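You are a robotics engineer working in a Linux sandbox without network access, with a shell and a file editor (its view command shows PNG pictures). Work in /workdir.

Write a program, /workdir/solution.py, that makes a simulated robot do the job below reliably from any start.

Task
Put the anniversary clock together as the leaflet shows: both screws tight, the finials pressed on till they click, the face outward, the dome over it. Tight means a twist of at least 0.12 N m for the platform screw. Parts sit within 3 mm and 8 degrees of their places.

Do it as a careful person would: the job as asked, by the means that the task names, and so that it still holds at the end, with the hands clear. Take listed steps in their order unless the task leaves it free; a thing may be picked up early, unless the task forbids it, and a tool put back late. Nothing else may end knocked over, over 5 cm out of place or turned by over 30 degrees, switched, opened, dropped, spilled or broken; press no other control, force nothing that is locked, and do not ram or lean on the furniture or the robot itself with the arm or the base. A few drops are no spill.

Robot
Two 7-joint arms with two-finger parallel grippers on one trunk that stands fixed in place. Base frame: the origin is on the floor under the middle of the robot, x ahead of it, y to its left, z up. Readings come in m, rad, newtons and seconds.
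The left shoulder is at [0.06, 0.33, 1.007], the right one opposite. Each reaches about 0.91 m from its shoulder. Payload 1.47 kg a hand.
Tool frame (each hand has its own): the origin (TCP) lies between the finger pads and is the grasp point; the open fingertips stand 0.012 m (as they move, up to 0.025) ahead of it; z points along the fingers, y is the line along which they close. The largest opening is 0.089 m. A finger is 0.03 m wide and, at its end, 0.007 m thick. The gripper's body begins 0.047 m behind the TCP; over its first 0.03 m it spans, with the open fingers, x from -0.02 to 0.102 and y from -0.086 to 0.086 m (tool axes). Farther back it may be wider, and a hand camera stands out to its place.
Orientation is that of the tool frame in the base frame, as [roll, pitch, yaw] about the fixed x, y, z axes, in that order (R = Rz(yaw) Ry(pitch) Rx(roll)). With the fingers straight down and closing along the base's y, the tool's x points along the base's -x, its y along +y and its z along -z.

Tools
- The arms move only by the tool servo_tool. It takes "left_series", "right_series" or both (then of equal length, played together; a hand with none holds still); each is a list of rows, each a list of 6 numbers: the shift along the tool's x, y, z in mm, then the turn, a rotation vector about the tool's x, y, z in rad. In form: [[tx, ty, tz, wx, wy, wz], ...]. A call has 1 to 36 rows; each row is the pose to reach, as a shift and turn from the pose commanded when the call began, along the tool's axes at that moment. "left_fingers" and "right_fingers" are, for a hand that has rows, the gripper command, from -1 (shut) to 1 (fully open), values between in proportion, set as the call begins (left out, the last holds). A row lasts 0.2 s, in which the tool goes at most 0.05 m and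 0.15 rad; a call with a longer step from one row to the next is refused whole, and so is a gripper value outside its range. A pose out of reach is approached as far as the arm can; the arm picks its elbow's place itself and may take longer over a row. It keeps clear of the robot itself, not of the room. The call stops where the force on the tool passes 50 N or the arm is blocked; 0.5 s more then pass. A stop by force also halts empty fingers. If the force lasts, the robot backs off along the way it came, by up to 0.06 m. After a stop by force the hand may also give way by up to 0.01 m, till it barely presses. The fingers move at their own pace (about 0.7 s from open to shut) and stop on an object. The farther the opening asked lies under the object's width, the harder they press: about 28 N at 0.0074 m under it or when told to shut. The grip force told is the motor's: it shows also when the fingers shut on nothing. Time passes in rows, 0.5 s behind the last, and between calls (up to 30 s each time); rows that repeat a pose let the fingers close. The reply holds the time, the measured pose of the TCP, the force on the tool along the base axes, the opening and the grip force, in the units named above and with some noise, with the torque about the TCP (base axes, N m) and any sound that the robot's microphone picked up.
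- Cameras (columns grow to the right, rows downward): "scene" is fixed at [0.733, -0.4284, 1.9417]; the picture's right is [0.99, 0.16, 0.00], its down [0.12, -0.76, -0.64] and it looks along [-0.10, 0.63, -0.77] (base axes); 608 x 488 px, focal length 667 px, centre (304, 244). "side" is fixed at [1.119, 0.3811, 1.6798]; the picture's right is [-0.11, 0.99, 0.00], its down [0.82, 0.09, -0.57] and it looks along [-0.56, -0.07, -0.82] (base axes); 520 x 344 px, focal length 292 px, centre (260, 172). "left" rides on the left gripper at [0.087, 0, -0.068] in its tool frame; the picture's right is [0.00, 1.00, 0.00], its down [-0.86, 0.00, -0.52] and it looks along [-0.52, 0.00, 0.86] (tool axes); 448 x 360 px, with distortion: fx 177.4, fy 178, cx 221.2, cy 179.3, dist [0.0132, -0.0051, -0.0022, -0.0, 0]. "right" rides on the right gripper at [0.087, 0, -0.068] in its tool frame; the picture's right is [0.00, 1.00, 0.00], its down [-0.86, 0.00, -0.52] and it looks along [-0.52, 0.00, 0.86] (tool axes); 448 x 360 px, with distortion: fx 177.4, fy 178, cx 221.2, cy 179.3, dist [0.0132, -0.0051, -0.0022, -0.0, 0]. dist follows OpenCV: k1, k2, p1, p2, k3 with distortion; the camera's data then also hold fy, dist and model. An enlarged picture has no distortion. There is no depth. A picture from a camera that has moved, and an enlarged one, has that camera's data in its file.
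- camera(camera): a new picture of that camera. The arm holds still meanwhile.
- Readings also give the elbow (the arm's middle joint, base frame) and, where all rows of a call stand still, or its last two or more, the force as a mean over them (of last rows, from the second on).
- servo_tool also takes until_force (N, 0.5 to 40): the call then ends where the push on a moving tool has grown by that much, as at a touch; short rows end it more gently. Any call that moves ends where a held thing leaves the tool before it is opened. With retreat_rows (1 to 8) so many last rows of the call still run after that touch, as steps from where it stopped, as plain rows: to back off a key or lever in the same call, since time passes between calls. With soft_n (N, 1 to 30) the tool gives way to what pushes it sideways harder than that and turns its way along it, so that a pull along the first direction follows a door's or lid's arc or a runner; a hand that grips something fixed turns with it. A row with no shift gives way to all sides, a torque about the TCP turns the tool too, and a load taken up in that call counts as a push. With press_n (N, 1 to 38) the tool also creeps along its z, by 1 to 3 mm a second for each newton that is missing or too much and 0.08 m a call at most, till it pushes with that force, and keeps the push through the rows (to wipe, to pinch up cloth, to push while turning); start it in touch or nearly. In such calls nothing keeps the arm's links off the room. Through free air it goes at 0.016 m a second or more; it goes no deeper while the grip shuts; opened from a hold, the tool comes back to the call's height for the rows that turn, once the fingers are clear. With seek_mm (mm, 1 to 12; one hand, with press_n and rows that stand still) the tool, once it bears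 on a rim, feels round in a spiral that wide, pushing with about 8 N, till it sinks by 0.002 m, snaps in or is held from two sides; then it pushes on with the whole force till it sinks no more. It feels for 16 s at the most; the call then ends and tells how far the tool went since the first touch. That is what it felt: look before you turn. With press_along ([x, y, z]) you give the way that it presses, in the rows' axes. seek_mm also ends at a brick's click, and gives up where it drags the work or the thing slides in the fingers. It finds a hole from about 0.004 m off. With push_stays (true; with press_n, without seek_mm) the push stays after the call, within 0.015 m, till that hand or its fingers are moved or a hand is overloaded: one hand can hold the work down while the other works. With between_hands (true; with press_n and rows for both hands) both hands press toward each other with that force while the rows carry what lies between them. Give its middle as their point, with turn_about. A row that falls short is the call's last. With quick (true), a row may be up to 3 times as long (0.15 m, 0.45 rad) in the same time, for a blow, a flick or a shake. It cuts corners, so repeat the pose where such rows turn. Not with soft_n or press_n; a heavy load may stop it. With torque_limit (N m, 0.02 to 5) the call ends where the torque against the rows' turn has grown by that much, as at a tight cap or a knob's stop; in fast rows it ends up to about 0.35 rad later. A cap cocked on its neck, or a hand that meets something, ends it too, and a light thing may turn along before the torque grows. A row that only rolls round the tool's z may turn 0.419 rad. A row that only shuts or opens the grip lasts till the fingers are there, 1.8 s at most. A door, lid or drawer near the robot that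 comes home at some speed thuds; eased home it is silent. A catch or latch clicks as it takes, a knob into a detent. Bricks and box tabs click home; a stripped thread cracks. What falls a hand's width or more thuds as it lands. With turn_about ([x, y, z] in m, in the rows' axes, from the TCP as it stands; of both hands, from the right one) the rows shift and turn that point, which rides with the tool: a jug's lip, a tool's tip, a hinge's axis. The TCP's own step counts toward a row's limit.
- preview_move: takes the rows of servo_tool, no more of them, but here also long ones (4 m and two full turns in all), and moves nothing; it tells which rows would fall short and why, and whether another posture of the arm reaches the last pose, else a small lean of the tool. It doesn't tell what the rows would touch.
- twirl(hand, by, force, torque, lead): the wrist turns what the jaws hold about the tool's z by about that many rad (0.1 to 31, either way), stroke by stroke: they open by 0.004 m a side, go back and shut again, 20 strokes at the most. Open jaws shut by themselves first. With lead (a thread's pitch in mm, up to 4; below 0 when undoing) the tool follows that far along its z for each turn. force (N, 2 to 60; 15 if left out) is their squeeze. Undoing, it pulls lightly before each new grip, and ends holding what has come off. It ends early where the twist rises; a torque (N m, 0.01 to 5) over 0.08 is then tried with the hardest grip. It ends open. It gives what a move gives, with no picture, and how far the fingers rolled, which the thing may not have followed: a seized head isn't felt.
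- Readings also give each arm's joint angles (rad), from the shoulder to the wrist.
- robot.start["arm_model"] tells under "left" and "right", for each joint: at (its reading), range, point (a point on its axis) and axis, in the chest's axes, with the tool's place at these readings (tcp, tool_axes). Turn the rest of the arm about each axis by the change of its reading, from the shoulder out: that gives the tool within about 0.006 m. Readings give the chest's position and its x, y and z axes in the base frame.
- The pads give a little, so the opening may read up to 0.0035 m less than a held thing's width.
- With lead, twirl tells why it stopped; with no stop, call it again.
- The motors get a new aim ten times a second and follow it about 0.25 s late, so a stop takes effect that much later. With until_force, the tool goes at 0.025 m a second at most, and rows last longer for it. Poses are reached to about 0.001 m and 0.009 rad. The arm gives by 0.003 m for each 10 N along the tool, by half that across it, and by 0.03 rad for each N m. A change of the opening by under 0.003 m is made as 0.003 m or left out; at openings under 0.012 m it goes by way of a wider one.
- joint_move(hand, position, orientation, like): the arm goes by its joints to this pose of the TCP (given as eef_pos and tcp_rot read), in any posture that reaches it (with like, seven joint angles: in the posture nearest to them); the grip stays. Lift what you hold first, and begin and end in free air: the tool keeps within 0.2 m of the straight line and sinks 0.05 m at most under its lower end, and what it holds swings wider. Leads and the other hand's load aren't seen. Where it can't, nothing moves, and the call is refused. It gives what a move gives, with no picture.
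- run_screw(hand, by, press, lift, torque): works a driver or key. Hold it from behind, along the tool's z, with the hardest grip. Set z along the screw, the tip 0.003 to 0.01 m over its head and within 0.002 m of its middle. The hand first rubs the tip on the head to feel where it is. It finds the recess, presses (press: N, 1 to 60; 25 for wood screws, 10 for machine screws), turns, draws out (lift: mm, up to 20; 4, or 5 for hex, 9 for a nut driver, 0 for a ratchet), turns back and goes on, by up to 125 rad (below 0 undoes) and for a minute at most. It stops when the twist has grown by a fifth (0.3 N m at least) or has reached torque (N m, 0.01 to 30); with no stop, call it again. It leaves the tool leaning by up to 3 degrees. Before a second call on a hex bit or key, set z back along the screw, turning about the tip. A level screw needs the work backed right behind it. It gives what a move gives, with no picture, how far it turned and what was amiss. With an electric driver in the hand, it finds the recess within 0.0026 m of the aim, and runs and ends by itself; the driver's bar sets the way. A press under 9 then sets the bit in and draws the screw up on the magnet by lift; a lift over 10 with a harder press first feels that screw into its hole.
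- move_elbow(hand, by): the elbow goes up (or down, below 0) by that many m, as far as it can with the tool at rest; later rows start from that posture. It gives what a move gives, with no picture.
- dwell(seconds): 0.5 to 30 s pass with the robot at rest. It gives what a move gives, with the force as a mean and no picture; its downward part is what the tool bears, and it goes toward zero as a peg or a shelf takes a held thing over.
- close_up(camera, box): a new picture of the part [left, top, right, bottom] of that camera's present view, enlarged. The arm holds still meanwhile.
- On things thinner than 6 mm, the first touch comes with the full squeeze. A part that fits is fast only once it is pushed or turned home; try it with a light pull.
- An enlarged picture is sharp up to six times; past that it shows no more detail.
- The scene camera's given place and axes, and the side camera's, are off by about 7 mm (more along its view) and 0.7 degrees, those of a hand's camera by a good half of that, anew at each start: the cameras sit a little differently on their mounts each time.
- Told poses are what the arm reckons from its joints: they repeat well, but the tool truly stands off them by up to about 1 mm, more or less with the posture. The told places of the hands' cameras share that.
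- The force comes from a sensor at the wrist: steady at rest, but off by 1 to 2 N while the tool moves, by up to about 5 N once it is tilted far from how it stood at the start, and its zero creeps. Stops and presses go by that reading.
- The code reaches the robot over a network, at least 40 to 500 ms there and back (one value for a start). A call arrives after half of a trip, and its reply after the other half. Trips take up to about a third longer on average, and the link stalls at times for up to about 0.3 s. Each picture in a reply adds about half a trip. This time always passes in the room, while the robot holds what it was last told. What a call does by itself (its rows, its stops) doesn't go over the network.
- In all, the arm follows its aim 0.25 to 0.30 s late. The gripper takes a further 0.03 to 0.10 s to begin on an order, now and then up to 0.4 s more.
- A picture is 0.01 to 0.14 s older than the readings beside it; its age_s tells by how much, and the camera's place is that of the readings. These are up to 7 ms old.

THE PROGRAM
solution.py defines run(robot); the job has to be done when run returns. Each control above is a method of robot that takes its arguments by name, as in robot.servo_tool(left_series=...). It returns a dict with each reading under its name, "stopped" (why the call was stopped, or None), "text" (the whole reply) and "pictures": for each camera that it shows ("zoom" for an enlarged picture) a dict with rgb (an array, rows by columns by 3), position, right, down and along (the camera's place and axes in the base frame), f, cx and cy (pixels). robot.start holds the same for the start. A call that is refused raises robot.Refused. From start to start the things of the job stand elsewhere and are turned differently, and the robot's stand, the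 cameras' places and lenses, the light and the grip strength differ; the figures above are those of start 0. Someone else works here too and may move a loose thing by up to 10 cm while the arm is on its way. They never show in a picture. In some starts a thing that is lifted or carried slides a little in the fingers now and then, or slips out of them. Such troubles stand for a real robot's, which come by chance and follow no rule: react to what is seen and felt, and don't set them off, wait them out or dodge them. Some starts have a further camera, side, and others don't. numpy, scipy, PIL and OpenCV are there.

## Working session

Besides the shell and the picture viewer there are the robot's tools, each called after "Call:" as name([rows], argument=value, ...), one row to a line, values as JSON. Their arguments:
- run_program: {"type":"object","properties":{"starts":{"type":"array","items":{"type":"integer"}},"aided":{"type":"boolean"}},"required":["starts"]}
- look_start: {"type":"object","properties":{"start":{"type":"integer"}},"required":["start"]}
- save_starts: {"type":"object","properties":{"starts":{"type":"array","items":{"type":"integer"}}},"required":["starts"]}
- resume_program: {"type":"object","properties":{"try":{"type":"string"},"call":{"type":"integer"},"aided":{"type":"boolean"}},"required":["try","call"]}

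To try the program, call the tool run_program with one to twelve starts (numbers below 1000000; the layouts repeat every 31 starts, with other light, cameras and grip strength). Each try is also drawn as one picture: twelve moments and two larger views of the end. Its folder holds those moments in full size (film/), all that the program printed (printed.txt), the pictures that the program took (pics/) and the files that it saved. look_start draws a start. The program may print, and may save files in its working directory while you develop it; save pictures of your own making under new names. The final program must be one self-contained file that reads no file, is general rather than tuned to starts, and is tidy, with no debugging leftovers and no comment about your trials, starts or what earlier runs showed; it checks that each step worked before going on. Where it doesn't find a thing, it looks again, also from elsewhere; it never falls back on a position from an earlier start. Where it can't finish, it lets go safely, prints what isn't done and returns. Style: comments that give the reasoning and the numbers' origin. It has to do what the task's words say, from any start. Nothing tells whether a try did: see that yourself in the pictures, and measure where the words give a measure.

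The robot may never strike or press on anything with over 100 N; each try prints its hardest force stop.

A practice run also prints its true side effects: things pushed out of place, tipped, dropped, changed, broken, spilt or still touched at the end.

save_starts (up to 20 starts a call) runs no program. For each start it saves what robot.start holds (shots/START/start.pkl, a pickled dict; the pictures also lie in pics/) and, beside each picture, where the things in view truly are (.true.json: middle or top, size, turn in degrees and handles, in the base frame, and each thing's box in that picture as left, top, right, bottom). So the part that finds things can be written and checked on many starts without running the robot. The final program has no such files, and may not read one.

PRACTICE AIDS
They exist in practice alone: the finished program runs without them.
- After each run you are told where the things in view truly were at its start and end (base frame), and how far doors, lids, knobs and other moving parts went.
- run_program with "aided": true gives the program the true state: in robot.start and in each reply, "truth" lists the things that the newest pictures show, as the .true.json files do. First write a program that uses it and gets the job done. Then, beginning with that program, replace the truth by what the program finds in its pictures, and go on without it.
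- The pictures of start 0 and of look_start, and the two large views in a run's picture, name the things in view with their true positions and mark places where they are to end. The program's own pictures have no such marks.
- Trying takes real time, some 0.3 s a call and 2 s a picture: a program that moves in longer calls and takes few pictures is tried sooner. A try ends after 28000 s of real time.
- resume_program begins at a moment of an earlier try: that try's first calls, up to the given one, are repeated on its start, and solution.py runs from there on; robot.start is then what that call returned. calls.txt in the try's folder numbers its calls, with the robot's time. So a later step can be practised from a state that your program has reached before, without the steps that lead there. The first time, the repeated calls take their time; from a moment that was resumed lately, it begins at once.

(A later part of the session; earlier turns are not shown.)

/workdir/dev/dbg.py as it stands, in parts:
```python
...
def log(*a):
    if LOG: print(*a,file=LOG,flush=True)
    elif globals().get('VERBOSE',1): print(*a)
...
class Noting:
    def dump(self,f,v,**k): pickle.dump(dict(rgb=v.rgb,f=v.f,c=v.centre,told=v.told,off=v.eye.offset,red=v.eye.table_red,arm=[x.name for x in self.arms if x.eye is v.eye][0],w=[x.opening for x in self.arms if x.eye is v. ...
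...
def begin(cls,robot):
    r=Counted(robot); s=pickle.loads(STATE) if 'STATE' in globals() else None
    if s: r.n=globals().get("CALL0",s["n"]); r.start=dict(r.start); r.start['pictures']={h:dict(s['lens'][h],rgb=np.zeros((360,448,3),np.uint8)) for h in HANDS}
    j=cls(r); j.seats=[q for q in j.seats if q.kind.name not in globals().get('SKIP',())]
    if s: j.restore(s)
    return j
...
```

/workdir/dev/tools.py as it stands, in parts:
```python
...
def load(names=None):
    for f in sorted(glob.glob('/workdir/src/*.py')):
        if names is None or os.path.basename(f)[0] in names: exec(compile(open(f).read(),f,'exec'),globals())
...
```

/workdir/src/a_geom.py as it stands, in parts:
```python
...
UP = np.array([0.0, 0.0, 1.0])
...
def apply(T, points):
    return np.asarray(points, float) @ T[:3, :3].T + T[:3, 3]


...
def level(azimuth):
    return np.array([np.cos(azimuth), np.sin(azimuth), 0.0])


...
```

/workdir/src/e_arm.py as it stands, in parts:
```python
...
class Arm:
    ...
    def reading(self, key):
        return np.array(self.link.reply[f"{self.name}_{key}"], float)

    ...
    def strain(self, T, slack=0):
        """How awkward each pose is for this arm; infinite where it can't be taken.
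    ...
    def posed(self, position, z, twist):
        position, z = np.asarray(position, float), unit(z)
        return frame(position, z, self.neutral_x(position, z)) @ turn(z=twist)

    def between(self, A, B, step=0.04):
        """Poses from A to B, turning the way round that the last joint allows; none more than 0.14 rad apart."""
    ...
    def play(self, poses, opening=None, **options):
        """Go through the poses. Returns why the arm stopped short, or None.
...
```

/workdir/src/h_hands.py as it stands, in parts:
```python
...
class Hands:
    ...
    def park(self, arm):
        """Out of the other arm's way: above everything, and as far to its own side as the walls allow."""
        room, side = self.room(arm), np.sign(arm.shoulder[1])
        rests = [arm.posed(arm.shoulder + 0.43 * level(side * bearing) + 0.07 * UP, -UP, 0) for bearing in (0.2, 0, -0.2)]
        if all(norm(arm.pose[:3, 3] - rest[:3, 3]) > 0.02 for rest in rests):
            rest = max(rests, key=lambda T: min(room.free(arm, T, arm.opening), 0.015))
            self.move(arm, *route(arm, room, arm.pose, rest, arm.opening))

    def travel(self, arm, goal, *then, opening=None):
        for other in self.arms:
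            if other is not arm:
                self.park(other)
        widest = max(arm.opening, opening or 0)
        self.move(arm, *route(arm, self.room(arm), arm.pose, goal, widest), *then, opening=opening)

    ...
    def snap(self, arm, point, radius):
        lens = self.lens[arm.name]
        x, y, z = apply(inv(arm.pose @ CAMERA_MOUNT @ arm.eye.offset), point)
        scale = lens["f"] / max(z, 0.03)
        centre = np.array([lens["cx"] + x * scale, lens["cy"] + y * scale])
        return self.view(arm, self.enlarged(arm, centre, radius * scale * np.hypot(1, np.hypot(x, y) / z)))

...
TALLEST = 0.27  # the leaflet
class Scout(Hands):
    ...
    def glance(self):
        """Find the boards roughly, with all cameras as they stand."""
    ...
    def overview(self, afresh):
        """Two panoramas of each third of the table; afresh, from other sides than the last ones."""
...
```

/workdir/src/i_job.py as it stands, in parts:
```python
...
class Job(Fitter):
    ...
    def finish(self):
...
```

```bash
cd /workdir; sed -n 236,530p src/i_job.py; cat dev/dbg.py
```

```text
                raise Trouble(f"the {host.kind.name} is not where it was")
            self.world.shift_with_load(host, pose)

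    def sight_rod(self, arm, seat):
        """By how much a rod's end, or the screw in it, is off its believed place; None if it doesn't show."""
        solid, guess = SCREW if seat.snug else ROD_END, self.goal(seat)
        view = self.glimpse(arm, apply(guess, solid.middle), 0.015)
        prior = belief([0.002, 0.002, 1e-5, 1e-4, 1e-4, 1e-4])
        pose, share = max((fit(solid, shift(x, y) @ guess, [view], prior, reach=1.5 * MM)
                           for x in (0, -0.002, 0.002) for y in (0, -0.002, 0.002)), key=lambda fitted: fitted[1])
        self.note("rod", Thing(solid, guess), pose, [view], share, (pose - guess)[:3, 3] * 1000)
        return (pose - guess)[:3, 3] if share > 0.4 else None

    def aim_at(self, arm, seats):
        """Correct the clock's place by a close look at one rod, and its turn too by a look at both."""
        offs = [self.sight_rod(arm, seat) for seat in seats]
        if any(off is None for off in offs):
            raise Trouble("a rod's end is not where it was")
        across = (self.goal(seats[-1]) - self.goal(seats[0]))[:3, 3]
        yaw = np.cross(across, offs[-1] - offs[0])[2] / (2 * ROD * MM) ** 2
        self.world.shift_with_load(self.base, shift(*np.mean(offs, axis=0)) @ self.base.pose @ turn(z=yaw))

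    def line_up(self, arm, goal):
        """Come straight down to a pose. The joints stick by up to 0.7 mm, but hardly sideways after such a move."""
        thing, pose = arm.held
        ends = apply(pose, [(s * ROD * MM * (thing.solid is PLATFORM), 0, 0) for s in SIDES])
        for patience in (0.25, 0.3, 0.35, 0.45, 0.6):
            self.move(arm, raised(goal, 0.008), goal, step=0.008)
            off = apply(arm.pose, ends) - apply(goal, ends)
            self.note("line up", off[0] * 1000)
            if lengths(off[:, :2]).max() < patience * MM:
                break

    def insert(self, arm, seat):
        thing, name, spin = arm.held[0], seat.kind.name, inv(self.goal(seat)) @ arm.plan.put

        def tool(height):
            return raised(self.goal(seat) @ spin @ inv(arm.held[1]), height)

        def look():
            self.in_hand(arm)
            self.measure_host(arm, seat)
            if name == "screw":
                self.aim_at(arm, [seat])
            elif name == "platform":    # it hides the rods from right over them
                self.move(arm, min((tool(0.025) @ shift(y=s * 0.05) for s in SIDES), key=lambda T: arm.strain(T, 1)))
                self.aim_at(arm, self.screws)

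        self.travel(arm, tool(seat.clear + 0.025), tool(seat.clear + 0.012))
        if seat.clear > seat.entry:
            look()
            self.line_up(arm, tool(seat.clear + 0.003))
            self.move(arm, tool(seat.entry + 0.012), step=5 * MM, until_force=5)
        for _ in range(3):
            look()
            self.line_up(arm, tool(seat.entry + 0.003))
            if {"screw": self.stand, "finial": self.press}.get(name, self.lower)(arm, seat, tool):
                break
            self.move(arm, raised(arm.aim, seat.entry + 0.012 - self.short_by(arm, tool)), step=0.008)
        else:
            self.move(arm, tool(seat.clear + 0.025), step=0.015)
            raise Trouble(f"the {name} does not go onto its place")
        self.let_go(arm)
        thing.pose, thing.host, seat.thing = self.goal(seat) @ spin, self.host(seat), thing
        if name != "screw":
            self.confirm(arm, seat)

    @staticmethod
    def short_by(arm, tool):
        return arm.pose[2, 3] - tool(0)[2, 3]

    def lower(self, arm, seat, tool):
        """Down onto the seat: gently, then firmly enough for a chamfer to guide the part, then feeling round.

        A part that is well on its pin or in its socket counts as put on: let go, it finds its own way down,
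        while lifting it again would pull out what it is stuck on.
        """
        well_on, touched = max(seat.entry - 0.004, 1.5 * MM), False
        for force in (4, 9):
            poses = [arm.aim]
            for height, step in ((seat.entry - 0.004, 1.2 * MM), (0.002, 5 * MM), (-0.004 - 0.0003 * force, MM)):
                if height < self.short_by(arm, tool) - MM:
                    poses += arm.between(poses[-1], tool(height), step)
            touched = bool(arm.play(poses[1:], until_force=force)) or touched
            self.note("lowered", touched, (arm.pose[:3, 3] - tool(0)[:3, 3]) * 1000, arm.reading("force"))
            # After a touch the arm gives way a little, so a seated part reads up to 1.5 mm high.
            if self.short_by(arm, tool) < min(well_on, 2.2 * MM):
                return touched
            if seat.kind.name == "platform":    # a firm push on one end would only tilt it between the pads
                break
        if self.short_by(arm, tool) > well_on:
            why = arm.play([arm.aim] * 2, press_n=8, seek_mm=2, press_along=[float(v) for v in -arm.pose[2, :3]])
            self.note("sought", why, (arm.pose[:3, 3] - tool(0)[:3, 3]) * 1000, arm.reading("force"))
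        return self.short_by(arm, tool) < well_on

    def press(self, arm, seat, tool):
        """Push a finial on, harder and harder, till it clicks."""
        why = arm.go(tool(-0.003), step=MM, until_force=3)
        self.note("touched", bool(why), (arm.pose[:3, 3] - tool(0)[:3, 3]) * 1000, arm.reading("force"))
        for force in (8, 16, 24, 32, 38):
            if "click" in str(self.link.reply.get("heard")):
                break
            why = arm.play([arm.aim] * 5, press_n=force, press_along=[float(v) for v in -arm.pose[2, :3]])
            self.note("pressed", force, why, (arm.pose[:3, 3] - tool(0)[:3, 3]) * 1000, arm.reading("force"))
        return "click" in str(self.link.reply.get("heard"))

    def confirm(self, arm, seat):
        """See that the part has come to sit in its place; if not, it counts as loose again."""
        thing, views = seat.thing, []
        for prior in (belief([0.001, 0.001, 0.001, 0.02, 0.02, 0.03]), FREE, FREE):
            views.append(self.look(arm, thing.middle, thing.solid.radius, views) if views
                         else self.snap(arm, thing.middle, thing.solid.radius + 0.008))
            pose, share = self.refit(thing, views, prior, 2 * MM)
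            off, tilt = norm(apply(pose, thing.solid.middle) - thing.middle), angle(pose[:3, 2], thing.pose[:3, 2])
            self.note("confirm", thing, pose, views[-1:], share, to_row(inv(thing.pose) @ pose) * 1000)
            if share > 0.4 and off < 2.2 * MM and (tilt < 0.06 or thing.solid is WEIGHT) and (
                    thing.solid is not PLATFORM or all(self.sight_rod(arm, screw) is not None for screw in self.screws)):
                return
        thing.pose, thing.host, seat.thing = pose, None, None
        if share < 0.4:
            raise Trouble(f"the {seat.kind.name} has not stayed in its place")

    # ------------------------------------------------------------ the screws

    def stand(self, arm, seat, tool):
        """Stand the screw in the mouth of its rod; it goes in by a millimetre or so, and must then be turned."""
        touched = arm.go(tool(-0.001), step=0.8 * MM, until_force=3)
        self.note("stood", bool(touched), (arm.pose[:3, 3] - tool(0)[:3, 3]) * 1000, arm.reading("force"))
        return touched and self.short_by(arm, tool) < SHANK * MM + 1.2 * MM

    def run_down(self, seat):
        """Turn the screw with the fingertips till its flange meets the platform."""
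        top, along = apply(self.goal(seat), [0, 0, SHANK * MM]), self.goal(seat)[:3, 0]
        arm, T = min(((arm, frame(top, -UP, s * along)) for arm in self.arms for s in SIDES),
                     key=lambda pair: pair[0].strain(raised(pair[1], 0.04), 1) + norm(pair[0].pose[:3, 3] - top))

        def tool(height, opening):
            return raised(T, height + fingertip(opening))

        # The head's straight flank is only 2 mm high, so the tips first feel for the platform beside it.
        self.travel(arm, tool(0.03, 0.018), tool(0.012, 0.018), opening=0.018)
        self.move(arm, tool(0.004, 0.018), step=0.004)
        why = arm.go(tool(-0.003, 0.018), step=0.8 * MM, until_force=2)
        floor = (arm.pose[:3, 3] - tool(0, arm.opening)[:3, 3])[2]
        self.note("platform at", bool(why), floor * 1000, arm.opening, arm.reading("force"))
        self.move(arm, tool(floor + 0.01, 0.009), tool(floor + 0.0034, 0.009), step=0.004)
        arm.grip(0)
        self.note("head", arm.opening, (arm.pose[:3, 3] - tool(floor, arm.opening)[:3, 3]) * 1000, arm.reading("force"))
        if abs(arm.opening - 0.009) > 1.5 * MM:
            seat.thing.host = seat.thing = None
            raise Trouble("the screw does not stand in its hole")
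        for _ in range(7):
            why = arm.use("twirl", hand=arm.name, by=2 * np.pi, lead=0.8, force=20, torque=0.05)
            self.note("twirled", why, arm.opening, (arm.pose[:3, 3] - tool(floor, 0.009)[:3, 3]) * 1000, arm.twist(arm.pose))
            if why:
                break
        arm.grip(0.018)
        self.move(arm, raised(arm.aim, 0.01), raised(arm.aim, 0.04), step=0.015)
        seat.snug = bool(why)

    def tighten(self):
        plan = self.take(self.loose(KINDS["screwdriver"]), lambda arms, things: self.driver_plan(arms, things[0]))
        for seat, start in zip([seat for seat in self.screws if not seat.tight], plan.poses[1:]):
            self.drive(plan.arm, seat, start)
        self.set_down(plan.arm, plan.taken)

    def stowed(self):
        home = self.world.boards[1].pose @ self.cradle
        return any(norm(driver.middle - apply(home, driver.solid.middle)) < 0.015
                   and angle(driver.pose[:3, 2], home[:3, 2]) < 0.25 for driver in self.loose(KINDS["screwdriver"]))

    def stow(self):
        plan = self.take(self.loose(KINDS["screwdriver"]), lambda arms, things: self.stowing_plan(arms, things[0]))
        self.set_down(plan.arm, plan.put)

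    def sight_blade(self, arm):
        """The handle can only have swung between the pads; the blade itself shows best by how much."""
        prior = belief([1e-4, 1e-4, 1e-4, 0.005, 0.04, 1e-3], self.pads(arm))
        driver, before = arm.held
        view = self.snap(arm, apply(arm.pose @ before, BLADE.middle), 0.015)
        pose, share = fit(BLADE, view.tool @ before, [view], prior, reach=2 * MM)
        self.note("blade", Thing(BLADE, pose), pose, [view], share, (pose - view.tool @ before)[:3, 3] * 1000)
        if share < 0.35:
            raise Trouble("the driver's blade is not where it should be")
        arm.held = driver, inv(view.tool) @ pose

    def load_on_tip(self, arm, readings):
        """Force and torque at the driver's tip in the tool's axes, in which the sensor's bias stays the same."""
        loads = []
        for k in range(readings):
            if k:
                self.link.call("dwell", seconds=0.5)
            force, torque = (arm.reading(key) @ arm.pose[:3, :3] for key in ("force", "ft_torque"))
            loads.append(np.r_[force, torque - np.cross(arm.held[1][:3, 3], force)])
        return np.mean(loads, axis=0)

    def drive(self, arm, seat, start):
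        spin = inv(raised(self.goal(seat), 0.006)) @ start

        def tool(height):
            return raised(self.goal(seat) @ spin @ inv(arm.held[1]), SCREW.high[2] + height)

        def twist(readings):
            return (self.load_on_tip(arm, readings) - zero)[3:] @ arm.held[1][:3, 2]

        self.travel(arm, tool(0.03), tool(0.012))
        self.in_hand(arm)
        self.measure_host(arm, seat)
        for _ in range(6):
            for _ in range(2):
                self.move(arm, tool(0.012))
                self.sight_blade(arm)
            self.aim_at(arm, [seat])
            self.line_up(arm, tool(0.003))
            zero = self.load_on_tip(arm, 5)
            arm.go(tool(-0.006), step=MM, until_force=4)
            down, tip = [float(v) for v in -arm.pose[2, :3]], [float(v) for v in arm.held[1][:3, 3]]
            for k in range(15):
                off = apply(arm.pose, tip) - apply(self.goal(seat), [0, 0, SCREW.high[2]])
                self.note("stroke", k, off * 1000, twist(1))
                if norm(off[:2]) > 2.5 * MM or off[2] < -5 * MM:
                    break
                rows = [[0, 0, 0] + [v * a for v in down] for a in (0.04, 0.08, 0.12)]
                arm.use("servo_tool", **{f"{arm.name}_series": rows}, press_n=9, press_along=down, turn_about=tip,
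                        push_stays=True)
                seat.tight = twist(1) > 0.2 and twist(4) > 0.25
                if seat.tight:
                    break
            self.note("stroked", seat.tight, twist(1))
            self.move(arm, raised(arm.aim, 0.006), raised(arm.aim, 0.016), step=0.004)
            if seat.tight:
                return
        raise Trouble("the screw does not get tight")


class Job(Fitter):
    TRIES = 9    # for each step; a part may need three carries even when nothing goes wrong

    def undone(self):
        """What is still to do, in the leaflet's order: (words, action)."""
        for name, like in itertools.groupby(self.seats, lambda seat: seat.kind.name):
            free = [seat for seat in like if not seat.thing]
            for number, seat in enumerate(self.screws if name == "screw" else [], 1):
                if seat.thing and not seat.snug:
                    yield f"run down screw {number}", functools.partial(self.run_down, seat)
            if free:
                yield f"fit the {name} ({len(free)} to go)", functools.partial(self.bring, free)
            if name == "screw" and not all(screw.tight for screw in self.screws):
                yield "tighten the screws", self.tighten
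        if self.cradle is not None and not self.stowed():
            yield "put the screwdriver back", self.stow

    def work(self):
        """After any trouble the hands are freed and the table is surveyed anew; if it goes on, from other sides."""
        tries, troubles, surveyed = collections.Counter(), 0, False
        for words, action in iter(lambda: next(self.undone(), None), None):
            tries[words] += 1
            if tries[words] > self.TRIES:
                return
            self.note("step", words)
            try:
                if not self.world:
                    self.glance()
                if not surveyed:
                    self.survey(afresh=troubles > 1)
                    surveyed = True
                action()
                troubles = 0
            except Trouble as trouble:
                print(f"While trying to {words}: {trouble}.")
                troubles, surveyed = troubles + 1, False
                self.free_hands()

    def finish(self):
        if self.world:
            self.free_hands()
            for arm in self.arms:
                with contextlib.suppress(Trouble):
                    self.park(arm)
        left = [words for words, _ in self.undone()]
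        print("Not done: " + "; ".join(left) + "." if left else "The clock is put together.")


def run(robot):
    job = Job(robot)
    try:
        job.work()
    finally:
        job.finish()
import pickle, time, traceback
np.set_printoptions(suppress=True, linewidth=200, precision=2)
NAMES={'clock base':'base','pendulum':'pendulum','pendulum weight':'weight','pillar':'pillar','platform':'platform','clock movement':'movement','clock face':'face','clear dome':'dome','platform screw':'screw','finial':'finial','stubby screwdriver':'screwdriver'}
def overlay(view,items,others=()):
    im=view.rgb[:,:,::-1].copy()
    for solid,T in items:
        pl,n,wi,wo=outline(view,solid,T,others,4)
        for p,w in zip(view.project(apply(T,pl)),wi):
            cv2.circle(im,(int(round(p[0]*16)),int(round(p[1]*16))),8,(255,0,255) if w==BRASS else (0,0,255),-1,cv2.LINE_AA,4)
    return im
LOG=open('log.txt','a') if not globals().get('OFFLINE') else None
def log(*a):
    if LOG: print(*a,file=LOG,flush=True)
    elif globals().get('VERBOSE',1): print(*a)
class Counted:
    def __init__(s,r): s.r=r; s.n=globals().get('CALL0',0); s.start=r.start; s.Refused=r.Refused; s.truth=r.start.get('truth'); s.last=r.start
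    def __getattr__(s,k):
        f=getattr(s.r,k)
        def g(**a):
            s.n+=1; out=f(**a)
            if out.get('truth'): s.truth=out['truth']
            if k not in('close_up','servo_tool','camera','dwell'): log('   #%d'%s.n,k,a,'->',{q:v for q,v in out.items() if not q.startswith(('left','right','chest','text','pictures','truth'))})
            elif out.get('heard') or (out.get('stopped') and 'until_force' not in a): log('   #%d'%s.n,k,'heard',out.get('heard'),'stopped',out.get('stopped'))
            if any('out of reach' in q for q in out) or 'blocked' in str(out.get('stopped')):
                h='left' if 'left_series' in a else 'right'
                log('   #%d SHORT'%s.n,h,'pos',out[h+'_eef_pos'],'rot',out[h+'_tcp_rot'],'q',out[h+'_joint angles'],'elbow',out[h+'_elbow'],'rows',len(a.get(h+'_series',[])),np.round(a.get(h+'_series',[[0]])[-1],2),'from',s.last[h+'_eef_pos'],s.last[h+'_tcp_rot'],s.last[h+'_joint angles'])
            if 'left_eef_pos' in out: s.last=out
            return out
        return g
class Noting:
    def dump(self,f,v,**k): pickle.dump(dict(rgb=v.rgb,f=v.f,c=v.centre,told=v.told,off=v.eye.offset,red=v.eye.table_red,arm=[x.name for x in self.arms if x.eye is v.eye][0],w=[x.opening for x in self.arms if x.eye is v.eye][0],world=self.state(),**k),open(f+'.pkl','wb'))
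    def note(self,tag,*a):
        if tag=='survey':
            for k,v in enumerate(a[0]):
                cv2.imwrite('n%04d_pan%d.jpg'%(self.robot.n,k),overlay(v,[t.placed for t in self.world.things]))
                if globals().get('KEEP'): self.dump('n%04d_pan%d'%(self.robot.n,k),v)
            a=['table %.4f'%self.world.table]+['\n      %s %s t%.0f'%(p.kind.name,(p.middle*1000).round(0),np.degrees(angle(p.pose[:3,2],UP))) for p in self.world.parts if not p.host]
        if tag=='step' and self.base and LOG: self.save(''.join(c for c in a[0].replace('fit the','').replace('to go','') if c.isalnum()))
        if len(a)>=3 and isinstance(a[0],Thing):
            th,T,views=a[:3]; nm=th.kind.name if th.kind else 'bit'
            others=self.world.near(th.middle,th.solid.radius+.06,[th]+[x.held[0] for x in self.arms if x.held]) if th.kind else ()
            for k,v in enumerate(views):
                f='n%04d_%s_%s%d'%(self.robot.n,tag.replace(' ',''),nm,k)
                cv2.imwrite(f+'.jpg',overlay(v,[(th.solid,T)],others))
                if globals().get('KEEP'): self.dump(f,v,T=T,T0=th.pose,name=nm,held=[(x.held[0].kind.name,x.held[1]) for x in self.arms if x.held])
            a=(nm,(apply(T,th.solid.middle)*1000).round(1),'tilt %.1f'%np.degrees(angle(T[:3,2],UP)))+a[3:]
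        log('#%d t=%.0f'%(self.robot.n,self.link.reply['t']),tag,*[round(float(x),4) if isinstance(x,float) else x for x in a])
    def free_hands(self):
        import sys
        if sys.exc_info()[1]: log('TROUBLE',sys.exc_info()[1],[f.name for f in traceback.extract_tb(sys.exc_info()[2])]); self.ntroubles=getattr(self,'ntroubles',0)+1
        super().free_hands()
        if getattr(self,'ntroubles',0)>=globals().get('MAXT',99): self.TRIES=0
    def state(self):
        P=self.world.parts; W=self.world
        return dict(n=self.robot.n,table=W.table,top=W.top,boards=[b.pose for b in W.boards],scenery=[b.pose for b in W.scenery],parts=[(p.kind.name,p.pose,P.index(p.host) if p.host else None) for p in P],
          seats=[(P.index(s.thing) if s.thing else None,s.snug,s.tight) for s in self.seats],cradle=self.cradle,eyes=[(a.eye.offset,a.eye.table_red) for a in self.arms],
          lens={h:{k:self.lens[h][k] for k in('f','cx','cy')} for h in HANDS},reply={k:v for k,v in self.link.reply.items() if k not in('pictures','text','truth','arm_model')})
    def save(self,name): pickle.dump(self.state(),open('s%04d_%s.pkl'%(self.robot.n,name),'wb'))
    def restore(self,s):
        W=self.world=World(s['table']); W.top=s['top']; W.boards=[Thing(b,T) for b,T in zip((LEFT_BOARD,RIGHT_BOARD),s['boards'])]; W.scenery=[Thing(LEAFLET,T) for T in s['scenery']]
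        P=W.parts=[part(n,T) for n,T,h in s['parts']]
        for p,(n,T,h) in zip(P,s['parts']): p.host=None if h is None else P[h]
        for q,(i,a,b) in zip(self.seats,s['seats']): q.thing=None if i is None else P[i]; q.snug,q.tight=a,b
        self.base=next(p for p in P if p.kind.name=='base'); self.cradle=s['cradle']; self.vantages={k:[] for k in range(3)}
        for a,(o,g) in zip(self.arms,s['eyes']): a.eye.offset,a.eye.table_red=o,g
        self.restored=True; self.allow_elbows()
    def survey(self,afresh=False):
        if getattr(self,'restored',False): self.restored=False
        else: super().survey(afresh)
class Dev(Noting,Job): pass
def begin(cls,robot):
    r=Counted(robot); s=pickle.loads(STATE) if 'STATE' in globals() else None
    if s: r.n=globals().get("CALL0",s["n"]); r.start=dict(r.start); r.start['pictures']={h:dict(s['lens'][h],rgb=np.zeros((360,448,3),np.uint8)) for h in HANDS}
    j=cls(r); j.seats=[q for q in j.seats if q.kind.name not in globals().get('SKIP',())]
    if s: j.restore(s)
    return j
def run(robot):
    t0=time.time(); j=begin(Dev,robot)
    try: j.work()
    except Exception: print(traceback.format_exc()[-900:]); log(traceback.format_exc())
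    j.finish(); print('calls',j.robot.n,'t %.0f real %.0f'%(j.link.reply['t'],time.time()-t0))
```

```bash
cd /workdir; ls runs; cat dev/lg.sh; cat dev/kin.py; cat dev/off.py; grep -v "^      " runs/040_start1/log.txt | cut -c1-260 | head -60
```

```text
002_start0
003_start0
004_start1
005_start1
006_start1
007_start1
008_start1
009_start1
010_start12
010_start8
011_start1
012_start1
013_start1
014_start1
015_start1
016_start1
017_start1
018_start1
019_start1
020_start1
021_start1
022_start1
023_start1
024_start1
025_start1
026_start1
027_start1
028_start1
029_start1
030_start1
031_start1
032_start1
033_start1
034_start1
035_start0
035_start10
035_start3
036_start0
036_start1
036_start10
036_start14
036_start2
036_start3
036_start4
036_start7
037_start1
038_start0
038_start1
038_start11
038_start12
038_start13
038_start15
038_start16
038_start2
038_start5
038_start6
038_start8
038_start9
039_start12
039_start15
039_start2
039_start8
040_start1
040_start12
040_start13
040_start2
#!/bin/bash
# lg.sh run from to : compact log between call numbers
python3 - "$@" <<'P'
import sys,re
on=False; a,b=int(sys.argv[2]),int(sys.argv[3]); skip=sys.argv[4] if len(sys.argv)>4 else 'line up|^      '
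for l in open('/workdir/runs/%s/log.txt'%sys.argv[1]):
    m=re.match(r'\s*#(\d+)',l)
    if m: on=a<=int(m.group(1))<=b
    if on and not re.search(skip,l):
        l=re.sub(r'\s+',' ',l).replace('[ ','[').replace(' ]',']'); l=re.sub(r' t=\d+','',l); l=re.sub(r'(\.\d\d)\d+',r'\1',l) if 'SHORT' not in l else l
        print(l[:420 if 'SHORT' in l else 190])
P
exec(open('/workdir/dev/off.py').read())
def fk(m,q):
    T=np.eye(4); pts=[]; ax=[]
    for p,a,q0,qq in zip(m['point'],m['axis'],m['at'],q):
        pts.append(apply(T,p)); ax.append(T[:3,:3]@unit(a)); T=T@shift(*p)@turn(*unit(a)*(qq-q0))@shift(*-np.array(p))
    E=shift(*m['tcp']); E[:3,:3]=np.array(m['tool_axes']).T
    return T@E,np.array(pts),np.array(ax)
if __name__=='__main__':
    s=pk('/workdir/shots/1/start.pkl')
    for h in HANDS:
        T,p,a=fk(s['arm_model'][h],np.zeros(7)); print(h,(T*1).round(3),(p*1000).round(),a.round(2),sep='\n')
OFFLINE=1
exec(open('/workdir/dev/tools.py').read()); load(); exec(open('/workdir/dev/dbg.py').read().replace('def overlay','def overlay2').replace('overlay(v','overlay2(v'))
class FakeRobot:
    """goes wherever it is told; no contacts"""
    Refused=RuntimeError
    def __init__(s,start=1,reply=None):
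        s.start=pk('/workdir/shots/%d/start.pkl'%start); s.start.update(reply or {}); s.n=0; s.r={k:v for k,v in s.start.items() if k!='pictures'}; s.r['stopped']=None; s.rows=0
    def pose(s,h):
        T=shift(*s.r[h+'_eef_pos']); T[:3,:3]=Rotation.from_euler('xyz',s.r[h+'_tcp_rot']).as_matrix(); return T
    def servo_tool(s,**a):
        s.n+=1; s.r=dict(s.r)
        for h in HANDS:
            if h+'_series' in a:
                rows=np.array(a[h+'_series']); assert 1<=len(rows)<=36; s.rows+=len(rows); P=[np.eye(4)]+[from_row(r*[MM,MM,MM,1,1,1]) for r in rows]
                for A,B in zip(P,P[1:]): d=to_row(inv(A)@B); assert norm(d[:3])<.05 and norm(d[3:])<.15,d
                T=s.pose(h)@P[-1]; s.r[h+'_eef_pos']=T[:3,3]; s.r[h+'_tcp_rot']=Rotation.from_matrix(T[:3,:3]).as_euler('xyz')
                if h+'_fingers' in a: s.r[h+'_gripper_width']=.0445*(1+a[h+'_fingers'])
        return s.r
def offline(f=None,start=1,cls=None):
    s=None
    if f: s=pk(glob.glob(f)[0]) if isinstance(f,str) else f; s=s.get('world',s)
    j=(cls or Dev)(FakeRobot(start,s and s['reply']))
    if s: j.restore(s); j.restored=False
    return j
def saved_view(j,f):
    d=pk(f); v=loadview(f,j.arms[HANDS.index(d['arm'])].eye); v.hidden_by=[(fingers(d['w']),v.tool)]; return v
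#0 t=0 step fit the pillar (2 to go)
#59 t=53 survey table 0.7401 
#65 t=82 plan pillar left 0.1322 left 0.1508 direct [    0.       0.      72.78    -0.   -3141.59    -0.  ]
#69 t=89 examine pillar [659.1 419.7 780.5] tilt 0.0 0.6806
#69 t=89 plan pillar left 0.1322 left 0.1327 direct [    0.       0.      72.78    -0.   -3141.59    -0.  ]
   #70 SHORT left pos [0.6448, 0.4239, 0.8467] rot [2.96, -0.049, 0.474] q [0.003, 1.398, -1.436, 0.571, -1.592, -1.611, 3.06] elbow [0.3501, 0.3809, 1.051] rows 8 [10.5  17.95  2.23  0.29 -0.09  0.5 ] from [0.6396, 0.4274, 0.8395] [2.845, -0.016, 0.664] [0.06
TROUBLE the left arm stopped: left hand out of reach, approached as far as the arm can ['work', 'bring', 'take', 'pick', 'travel', 'move']
   #72 SHORT left pos [0.6407, 0.4295, 0.8781] rot [2.953, -0.057, 0.476] q [0.002, 1.347, -1.445, 0.586, -1.606, -1.649, 3.047] elbow [0.3469, 0.3819, 1.0659] rows 6 [  1.99   0.   -39.95   0.    -0.    -0.  ] from [0.6448, 0.424, 0.8465] [2.96, -0.049, 0.477
#72 t=94 step fit the pillar (2 to go)
   #73 SHORT left pos [0.6389, 0.4288, 0.8893] rot [2.953, -0.057, 0.476] q [-0.024, 1.333, -1.443, 0.529, -1.606, -1.669, 3.081] elbow [0.3449, 0.389, 1.0691] rows 8 [  53.07   19.19 -187.21   -0.11   -0.02   -0.09] from [0.6407, 0.4295, 0.8781] [2.953, -0.05
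TROUBLE the left arm stopped: left hand out of reach, approached as far as the arm can ['work', 'survey', 'survey', 'overview', 'travel', 'move']
   #75 SHORT left pos [0.6362, 0.4309, 0.9043] rot [2.948, -0.064, 0.476] q [0.007, 1.293, -1.419, 0.606, -1.651, -1.67, 3.039] elbow [0.344, 0.3799, 1.079] rows 6 [  2.32   0.   -39.93   0.     0.     0.  ] from [0.639, 0.4289, 0.889] [2.953, -0.057, 0.476] [
#75 t=97 step fit the pillar (2 to go)
   #76 SHORT left pos [0.6345, 0.4317, 0.9155] rot [2.948, -0.068, 0.478] q [-0.009, 1.262, -1.36, 0.579, -1.716, -1.667, 3.058] elbow [0.3419, 0.384, 1.086] rows 24 [ -67.33   46.17 -154.32   -0.16    0.2    -1.95] from [0.6362, 0.4309, 0.9043] [2.948, -0.064
TROUBLE the left arm stopped: left hand out of reach, approached as far as the arm can ['work', 'survey', 'survey', 'overview', 'travel', 'move']
   #78 SHORT left pos [0.631, 0.4332, 0.9311] rot [2.948, -0.07, 0.476] q [-0.035, 1.225, -1.293, 0.539, -1.782, -1.672, 3.081] elbow [0.339, 0.39, 1.093] rows 6 [  2.77  -0.   -39.9   -0.     0.    -0.  ] from [0.6347, 0.4312, 0.9155] [2.949, -0.068, 0.476] [
#78 t=100 step fit the pillar (2 to go)
   #79 SHORT left pos [0.6294, 0.4325, 0.9402] rot [2.951, -0.082, 0.478] q [0.009, 1.192, -1.292, 0.62, -1.812, -1.662, 3.044] elbow [0.3381, 0.378, 1.102] rows 23 [ -64.69   45.4  -127.38   -0.15    0.2    -1.95] from [0.631, 0.4332, 0.9311] [2.948, -0.07, 0
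TROUBLE the left arm stopped: left hand out of reach, approached as far as the arm can ['work', 'survey', 'survey', 'overview', 'travel', 'move']
   #81 SHORT left pos [0.6271, 0.4339, 0.9498] rot [2.951, -0.084, 0.476] q [-0.021, 1.178, -1.257, 0.569, -1.843, -1.672, 3.07] elbow [0.3359, 0.3858, 1.104] rows 5 [  3.34   0.   -39.86   0.    -0.    -0.  ] from [0.6295, 0.4324, 0.9404] [2.951, -0.082, 0.47
#81 t=103 step fit the pillar (2 to go)
   #82 SHORT left pos [0.6246, 0.4335, 0.9598] rot [2.945, -0.091, 0.477] q [0.005, 1.148, -1.257, 0.625, -1.859, -1.67, 3.044] elbow [0.3341, 0.3789, 1.112] rows 23 [ -61.24   43.97 -109.38   -0.14    0.19   -1.96] from [0.6271, 0.4339, 0.9498] [2.951, -0.084
TROUBLE the left arm stopped: left hand out of reach, approached as far as the arm can ['work', 'survey', 'survey', 'overview', 'travel', 'move']
   #84 SHORT left pos [0.6229, 0.4349, 0.9675] rot [2.946, -0.091, 0.476] q [-0.023, 1.131, -1.196, 0.579, -1.913, -1.672, 3.07] elbow [0.3321, 0.385, 1.1149] rows 6 [  3.71  -0.   -39.83  -0.     0.     0.  ] from [0.6246, 0.4338, 0.9598] [2.946, -0.091, 0.47
#84 t=106 step fit the pillar (2 to go)
   #85 SHORT left pos [0.621, 0.4344, 0.9757] rot [2.941, -0.098, 0.478] q [-0.003, 1.107, -1.201, 0.62, -1.92, -1.67, 3.053] elbow [0.33, 0.38, 1.1208] rows 23 [-58.78  43.88 -91.45  -0.13   0.19  -1.96] from [0.6229, 0.4349, 0.9675] [2.946, -0.091, 0.476] [-
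TROUBLE the left arm stopped: left hand out of reach, approached as far as the arm can ['work', 'survey', 'survey', 'overview', 'travel', 'move']
   #86 SHORT left pos [0.6199, 0.4344, 0.9818] rot [2.941, -0.099, 0.476] q [-0.026, 1.094, -1.15, 0.581, -1.962, -1.672, 3.077] elbow [0.3289, 0.385, 1.1229] rows 9 [-122.27  -23.8  -121.08    0.19   -0.12    0.27] from [0.621, 0.4344, 0.9757] [2.941, -0.098,
```

```bash
cd /workdir; head -30 runs/040_start1/calls.txt | cut -c1-250; ls runs/040_start1 | head -30; du -sh runs
```

```text
1 2.4 s servo_tool
2 4.5 s servo_tool
3 8.9 s servo_tool
4 10.0 s servo_tool
5 14.1 s servo_tool
6 14.2 s close_up
7 14.4 s close_up
8 14.6 s close_up
9 14.8 s close_up
10 15.0 s close_up
11 15.2 s close_up
12 16.6 s servo_tool
13 16.7 s close_up
14 21.3 s servo_tool
15 21.5 s close_up
16 21.7 s close_up
17 21.9 s close_up
18 22.1 s close_up
19 22.2 s close_up
20 22.4 s close_up
21 24.0 s servo_tool
22 24.2 s close_up
23 27.7 s servo_tool
24 31.4 s servo_tool
25 31.5 s close_up
26 31.7 s close_up
27 31.9 s close_up
28 32.1 s close_up
29 32.3 s close_up
30 32.5 s close_up
calls.txt
film
film.png
log.txt
n0059_pan0.jpg
n0059_pan0.pkl
n0059_pan1.jpg
n0059_pan1.pkl
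n0059_pan2.jpg
n0059_pan2.pkl
n0059_pan3.jpg
n0059_pan3.pkl
n0059_pan4.jpg
n0059_pan4.pkl
n0059_pan5.jpg
n0059_pan5.pkl
n0069_examine_pillar0.jpg
n0069_examine_pillar0.pkl
n0069_examine_pillar1.jpg
n0069_examine_pillar1.pkl
pics
printed.txt
s0072_pillar2.pkl
s0075_pillar2.pkl
s0078_pillar2.pkl
s0081_pillar2.pkl
s0084_pillar2.pkl
solution.py
1.7G	runs
```

```bash
cd /workdir; python - <<'P'
import re
s=open('dev/dbg.py').read()
s=s.replace("            if 'left_eef_pos' in out: s.last=out\n","""            if k in('servo_tool','joint_move','twirl','move_elbow'):
                h=a.get('hand') or ('left' if 'left_series' in a else 'right')
                QL.append((s.n,h,k,a.get(h+'_series'),*[[r[h+'_'+x] for x in('eef_pos','tcp_rot','joint angles','elbow')] for r in(s.last,out)]))
                if len(QL)%20==0: pickle.dump(QL,open('q.pkl','wb'))
            if 'left_eef_pos' in out: s.last=out
""").replace("class Counted:","QL=[]\nclass Counted:").replace("    j.finish(); print('calls'","    j.finish(); pickle.dump(QL,open('q.pkl','wb')); print('calls'")
open('dev/dbg.py','w').write(s)
P
cat > dev/e4.py <<'P'
def run(robot):
    j=begin(Dev,robot); j.glance(); j.world.unseen=j.world.table+TALLEST+.01
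    j.panorama=lambda arm: j.snap(arm,apply(arm.pose,[0,0,.1]),.1)
    j.sight_fingers=lambda *a:None
    j.overview(False)
    arm=j.arms[0]; j.park(j.arms[1]); rng=np.random.default_rng(1)
    hub=arm.posed([.5,.3,1.05],-UP,0); j.travel(arm,hub)
    print(robot.preview_move(left_series=[[0,0,-600,0,0,0]])['text'][:600])
    # random leaning poses in free air, a few rows a call
    for k in range(26):
        while True:
            lean=rng.uniform(0,1.3); side=rng.uniform(-1.3,1.3); p=np.array([rng.uniform(.5,.72),rng.uniform(.15,.42),rng.uniform(.97,1.02)])
            T=arm.posed(p,np.sin(lean)*level(side)-np.cos(lean)*UP,rng.uniform(-1.5,1.5))
            if k%3==2: T=arm.posed([.58,.3,1.0],-UP,0)
            if np.isfinite(arm.strain(np.array(arm.between(arm.pose,T)))).all(): break
        P=arm.between(arm.pose,T); n=3 if k<14 else 36
        for i in range(0,len(P),n):
            why=arm.play(P[i:i+n])
            if why: break
        q=arm.reading('joint angles'); log(k,why,q,(arm.reading('elbow')).round(2))
        if why or k%3==2 and q[5]<0:
            r=j.robot.joint_move(hand='left',position=[.5,.3,1.1],orientation=[np.pi,0,np.pi],like=[0,0,0,1.5,0,1.5,0]); j.link.reply=r; arm.aim=arm.pose; log('jm',r['t'],r['left_joint angles'],r['text'][:300])
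    pickle.dump(QL,open('q.pkl','wb'))
P
cat dev/build.py; python dev/build.py dev/dbg.py dev/e4.py
```

```text
import glob,sys,pickle,base64
src=''.join(open(f).read() for f in sorted(glob.glob('/workdir/src/*.py'))).rstrip()+'\n'
for f in sys.argv[1:]:
    if f.endswith('.pkl'): src+='\nimport pickle,base64\nSTATE=base64.b64decode(%r)\n'%base64.b64encode(open(f,'rb').read())
    elif '=' in f: src+='\n'+f+'\n'
    else: src+='\n\n'+open(f).read()
compile(src,'solution.py','exec'); open('/workdir/solution.py','w').write(src); print(len(src.splitlines()),'lines')
2434 lines
```

Call:
run_program(starts=[1])

```text
start 1: the program ran to its end; ended at 173 s after 98 calls; force stops 0; side effects: none; picture: runs/041_start1/film.png
truly, at the start (base frame, m): clock base middle [0.605, 0.03, 0.788], turned 75.0 degrees; pendulum middle [0.699, 0.225, 0.771], turned -103.0 degrees; pendulum weight middle [0.554, 0.402, 0.756], turned 38.0 degrees; pendulum weight middle [0.556, 0.458, 0.756], turned -72.0 degrees; pendulum weight middle [0.644, 0.371, 0.756], turned -66.0 degrees; pendulum weight middle [0.685, 0.451, 0.756], turned -96.0 degrees; pillar middle [0.66, 0.48, 0.781], turned -90.0 degrees; pillar middle [0.66, 0.42, 0.781], turned -90.0 degrees; platform middle [0.751, 0.485, 0.762], turned -68.0 degrees; clock movement middle [0.659, -0.34, 0.769], turned 31.0 degrees; clock face middle [0.765, 0.315, 0.776], turned -90.0 degrees; clear dome middle [0.721, -0.163, 0.845], turned -113.0 degrees; platform screw middle [0.58, -0.229, 0.752], turned 109.0 degrees; platform screw middle [0.539, -0.291, 0.744], turned 162.0 degrees; finial middle [0.8, -0.317, 0.754], turned -61.0 degrees; finial middle [0.868, -0.168, 0.746], turned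 114.0 degrees
truly, at the end (base frame, m): clock base middle [0.605, 0.03, 0.788], turned 75.0 degrees; pendulum middle [0.699, 0.225, 0.771], turned -103.0 degrees; pendulum weight middle [0.554, 0.402, 0.756], turned 38.0 degrees; pendulum weight middle [0.556, 0.458, 0.756], turned -72.0 degrees; pendulum weight middle [0.644, 0.371, 0.756], turned -66.0 degrees; pendulum weight middle [0.685, 0.451, 0.756], turned -96.0 degrees; pillar middle [0.66, 0.48, 0.781], turned -90.0 degrees; pillar middle [0.66, 0.42, 0.781], turned -90.0 degrees; platform middle [0.751, 0.485, 0.762], turned -68.0 degrees; clock movement middle [0.659, -0.34, 0.769], turned 31.0 degrees; clock face middle [0.765, 0.315, 0.776], turned -90.0 degrees; clear dome middle [0.721, -0.163, 0.845], turned -113.0 degrees; platform screw middle [0.58, -0.229, 0.752], turned 109.0 degrees; platform screw middle [0.539, -0.291, 0.744], turned 162.0 degrees; finial middle [0.8, -0.317, 0.754], turned -61.0 degrees; finial middle [0.868, -0.168, 0.746], turned 114.0 degrees
left hand would fall short: row 1 (row 1: the arm is stretched; short by 0.352 m and 0.0 rad; no clear posture reaches the last pose from here)
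```

```bash
cd /workdir; cut -c1-330 runs/041_start1/log.txt; python - <<'P'
import pickle,numpy as np
np.set_printoptions(suppress=True,precision=2,linewidth=200)
Q=pickle.load(open('runs/041_start1/q.pkl','rb'))
for n,h,k,rows,a,b in Q[:16]: print(n,h,len(rows),np.array(b[0]),np.array(b[1]),np.array(b[2]))
P
```

```text
0 None [-0.06 -0.12  0.13  2.26 -0.8   0.93  0.61] [0.08 0.32 1.3 ]
1 None [-0.08  0.06  0.34  2.06 -2.74  0.06  2.52] [0.13 0.32 1.3 ]
2 None [-1.09  0.59  1.47  1.72 -0.6   1.39  0.42] [0.18 0.46 1.25]
3 None [-0.89  0.94  1.55  1.59 -0.96  1.27 -0.87] [0.25 0.48 1.18]
4 None [-0.71  0.41  1.31  2.23 -1.88  1.33 -0.33] [0.19 0.38 1.27]
5 None [-1.11  0.7   1.55  1.72 -0.7   1.44  0.49] [0.19 0.48 1.23]
6 None [-0.71  0.88  1.56  1.55 -0.92  1.55 -0.52] [0.27 0.44 1.19]
7 None [-1.29  1.15  1.61  1.95 -1.2   0.68  0.02] [0.19 0.57 1.13]
8 None [-1.11  0.74  1.58  1.72 -0.75  1.47  0.51] [0.19 0.48 1.22]
9 None [-0.93  0.91  1.38  1.26 -0.71  1.44  0.53] [0.24 0.49 1.18]
10 None [-1.14  0.83  1.46  1.55 -0.53  1.29  1.12] [0.2  0.51 1.2 ]
11 None [-1.1   0.76  1.59  1.71 -0.76  1.49  0.52] [0.2  0.48 1.22]
12 None [-1.21  0.81  1.63  2.27 -2.35  0.67  0.34] [0.18 0.51 1.21]
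13 None [-0.37  0.73  1.26  1.72 -1.66  1.82  1.4 ] [0.27 0.36 1.21]
14 None [-1.06  1.02  1.77  1.68 -1.    1.68  0.65] [0.22 0.52 1.17]
15 None [-1.27  1.43  1.72  2.27 -1.57  0.7   1.25] [0.2  0.59 1.06]
16 None [-1.24  1.01  1.82  1.81 -1.08  1.56  0.88] [0.19 0.54 1.17]
17 None [-1.06  1.03  1.77  1.68 -1.01  1.68  0.65] [0.22 0.52 1.17]
18 None [-1.47  1.74  1.57  2.48 -2.36  0.54  0.54] [0.14 0.61 0.96]
19 None [-1.48  1.63  1.84  2.22 -1.25  0.94  1.07] [0.14 0.62 1.  ]
20 None [-1.04  1.07  1.8   1.68 -1.04  1.72  0.67] [0.23 0.52 1.16]
21 None [-1.07  1.17  1.87  1.89 -1.11  1.57  0.53] [0.23 0.54 1.13]
22 None [-1.04  0.79  1.49  2.15 -2.16  1.49 -0.23] [0.21 0.48 1.21]
23 None [-1.04  1.09  1.81  1.68 -1.06  1.73  0.68] [0.23 0.52 1.15]
24 None [-1.44  0.91  1.93  2.23 -1.51  1.46  1.81] [0.14 0.54 1.2 ]
25 None [-1.92  1.48  1.57  2.49 -2.4   0.4   0.87] [0.01 0.62 1.03]
1 left 7 [0.41 0.22 1.09] [ 3.14  0.   -2.44] [ 0.52 -0.38 -0.17  2.05 -0.06  1.46 -2.06]
2 right 7 [ 0.44 -0.15  1.05] [3.14 0.   2.44] [ 1.36 -0.29 -0.79  1.99 -0.21  1.36 -1.8 ]
3 left 19 [0.48 0.41 1.08] [3.14 0.01 0.07] [ 0.02 -0.18 -0.18  1.92 -0.03  1.41 -0.08]
4 left 2 [0.48 0.42 1.08] [-3.14  0.    0.2 ] [ 0.   -0.17 -0.18  1.9  -0.04  1.41  0.03]
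5 right 17 [ 0.63 -0.14  1.07] [ 2.85 -0.06  1.07] [ 1.17  0.34 -0.94  1.55  0.12  1.14 -0.81]
7 right 19 [ 0.65 -0.29  1.07] [-2.85  0.06 -1.05] [ 0.97  0.41 -1.22  1.58  0.65  1.26  0.72]
9 right 14 [ 0.49 -0.33  1.08] [3.14 0.   0.  ] [ 1.26 -0.4  -1.04  1.89 -0.35  1.46  0.29]
10 left 14 [0.67 0.17 1.07] [ 2.85 -0.06  0.49] [ 0.19  0.35 -0.01  1.38  0.2   1.19  0.61]
12 left 19 [0.61 0.03 1.07] [-2.85  0.05 -1.61] [ 0.35  0.32  0.27  1.44 -0.3   1.18 -0.95]
14 left 14 [0.69 0.26 1.07] [-2.84 -0.02 -0.46] [ 0.22  0.48 -0.01  1.15 -0.29  1.42 -0.2 ]
16 left 12 [0.68 0.46 1.07] [ 2.84 -0.03  0.55] [-0.23  0.48 -0.12  1.15  0.34  1.43  0.17]
18 left 10 [0.5  0.3  1.05] [-3.14 -0.   -0.07] [ 0.03 -0.13  0.04  1.95  0.01  1.32 -0.  ]
19 left 3 [0.51 0.34 1.03] [-2.94 -0.08 -0.03] [ 0.01 -0.15  0.07  2.06 -0.21  1.17  0.13]
20 left 3 [0.52 0.37 1.01] [-2.73 -0.18 -0.02] [-0.02 -0.16  0.1   2.17 -0.47  1.03  0.33]
21 left 3 [0.53 0.41 0.99] [-2.53 -0.29 -0.02] [-0.06 -0.12  0.13  2.26 -0.8   0.93  0.61]
22 left 3 [0.55 0.36 0.99] [-2.6  -0.4  -0.16] [-0.03 -0.17  0.13  2.33 -0.79  0.73  0.59]
```

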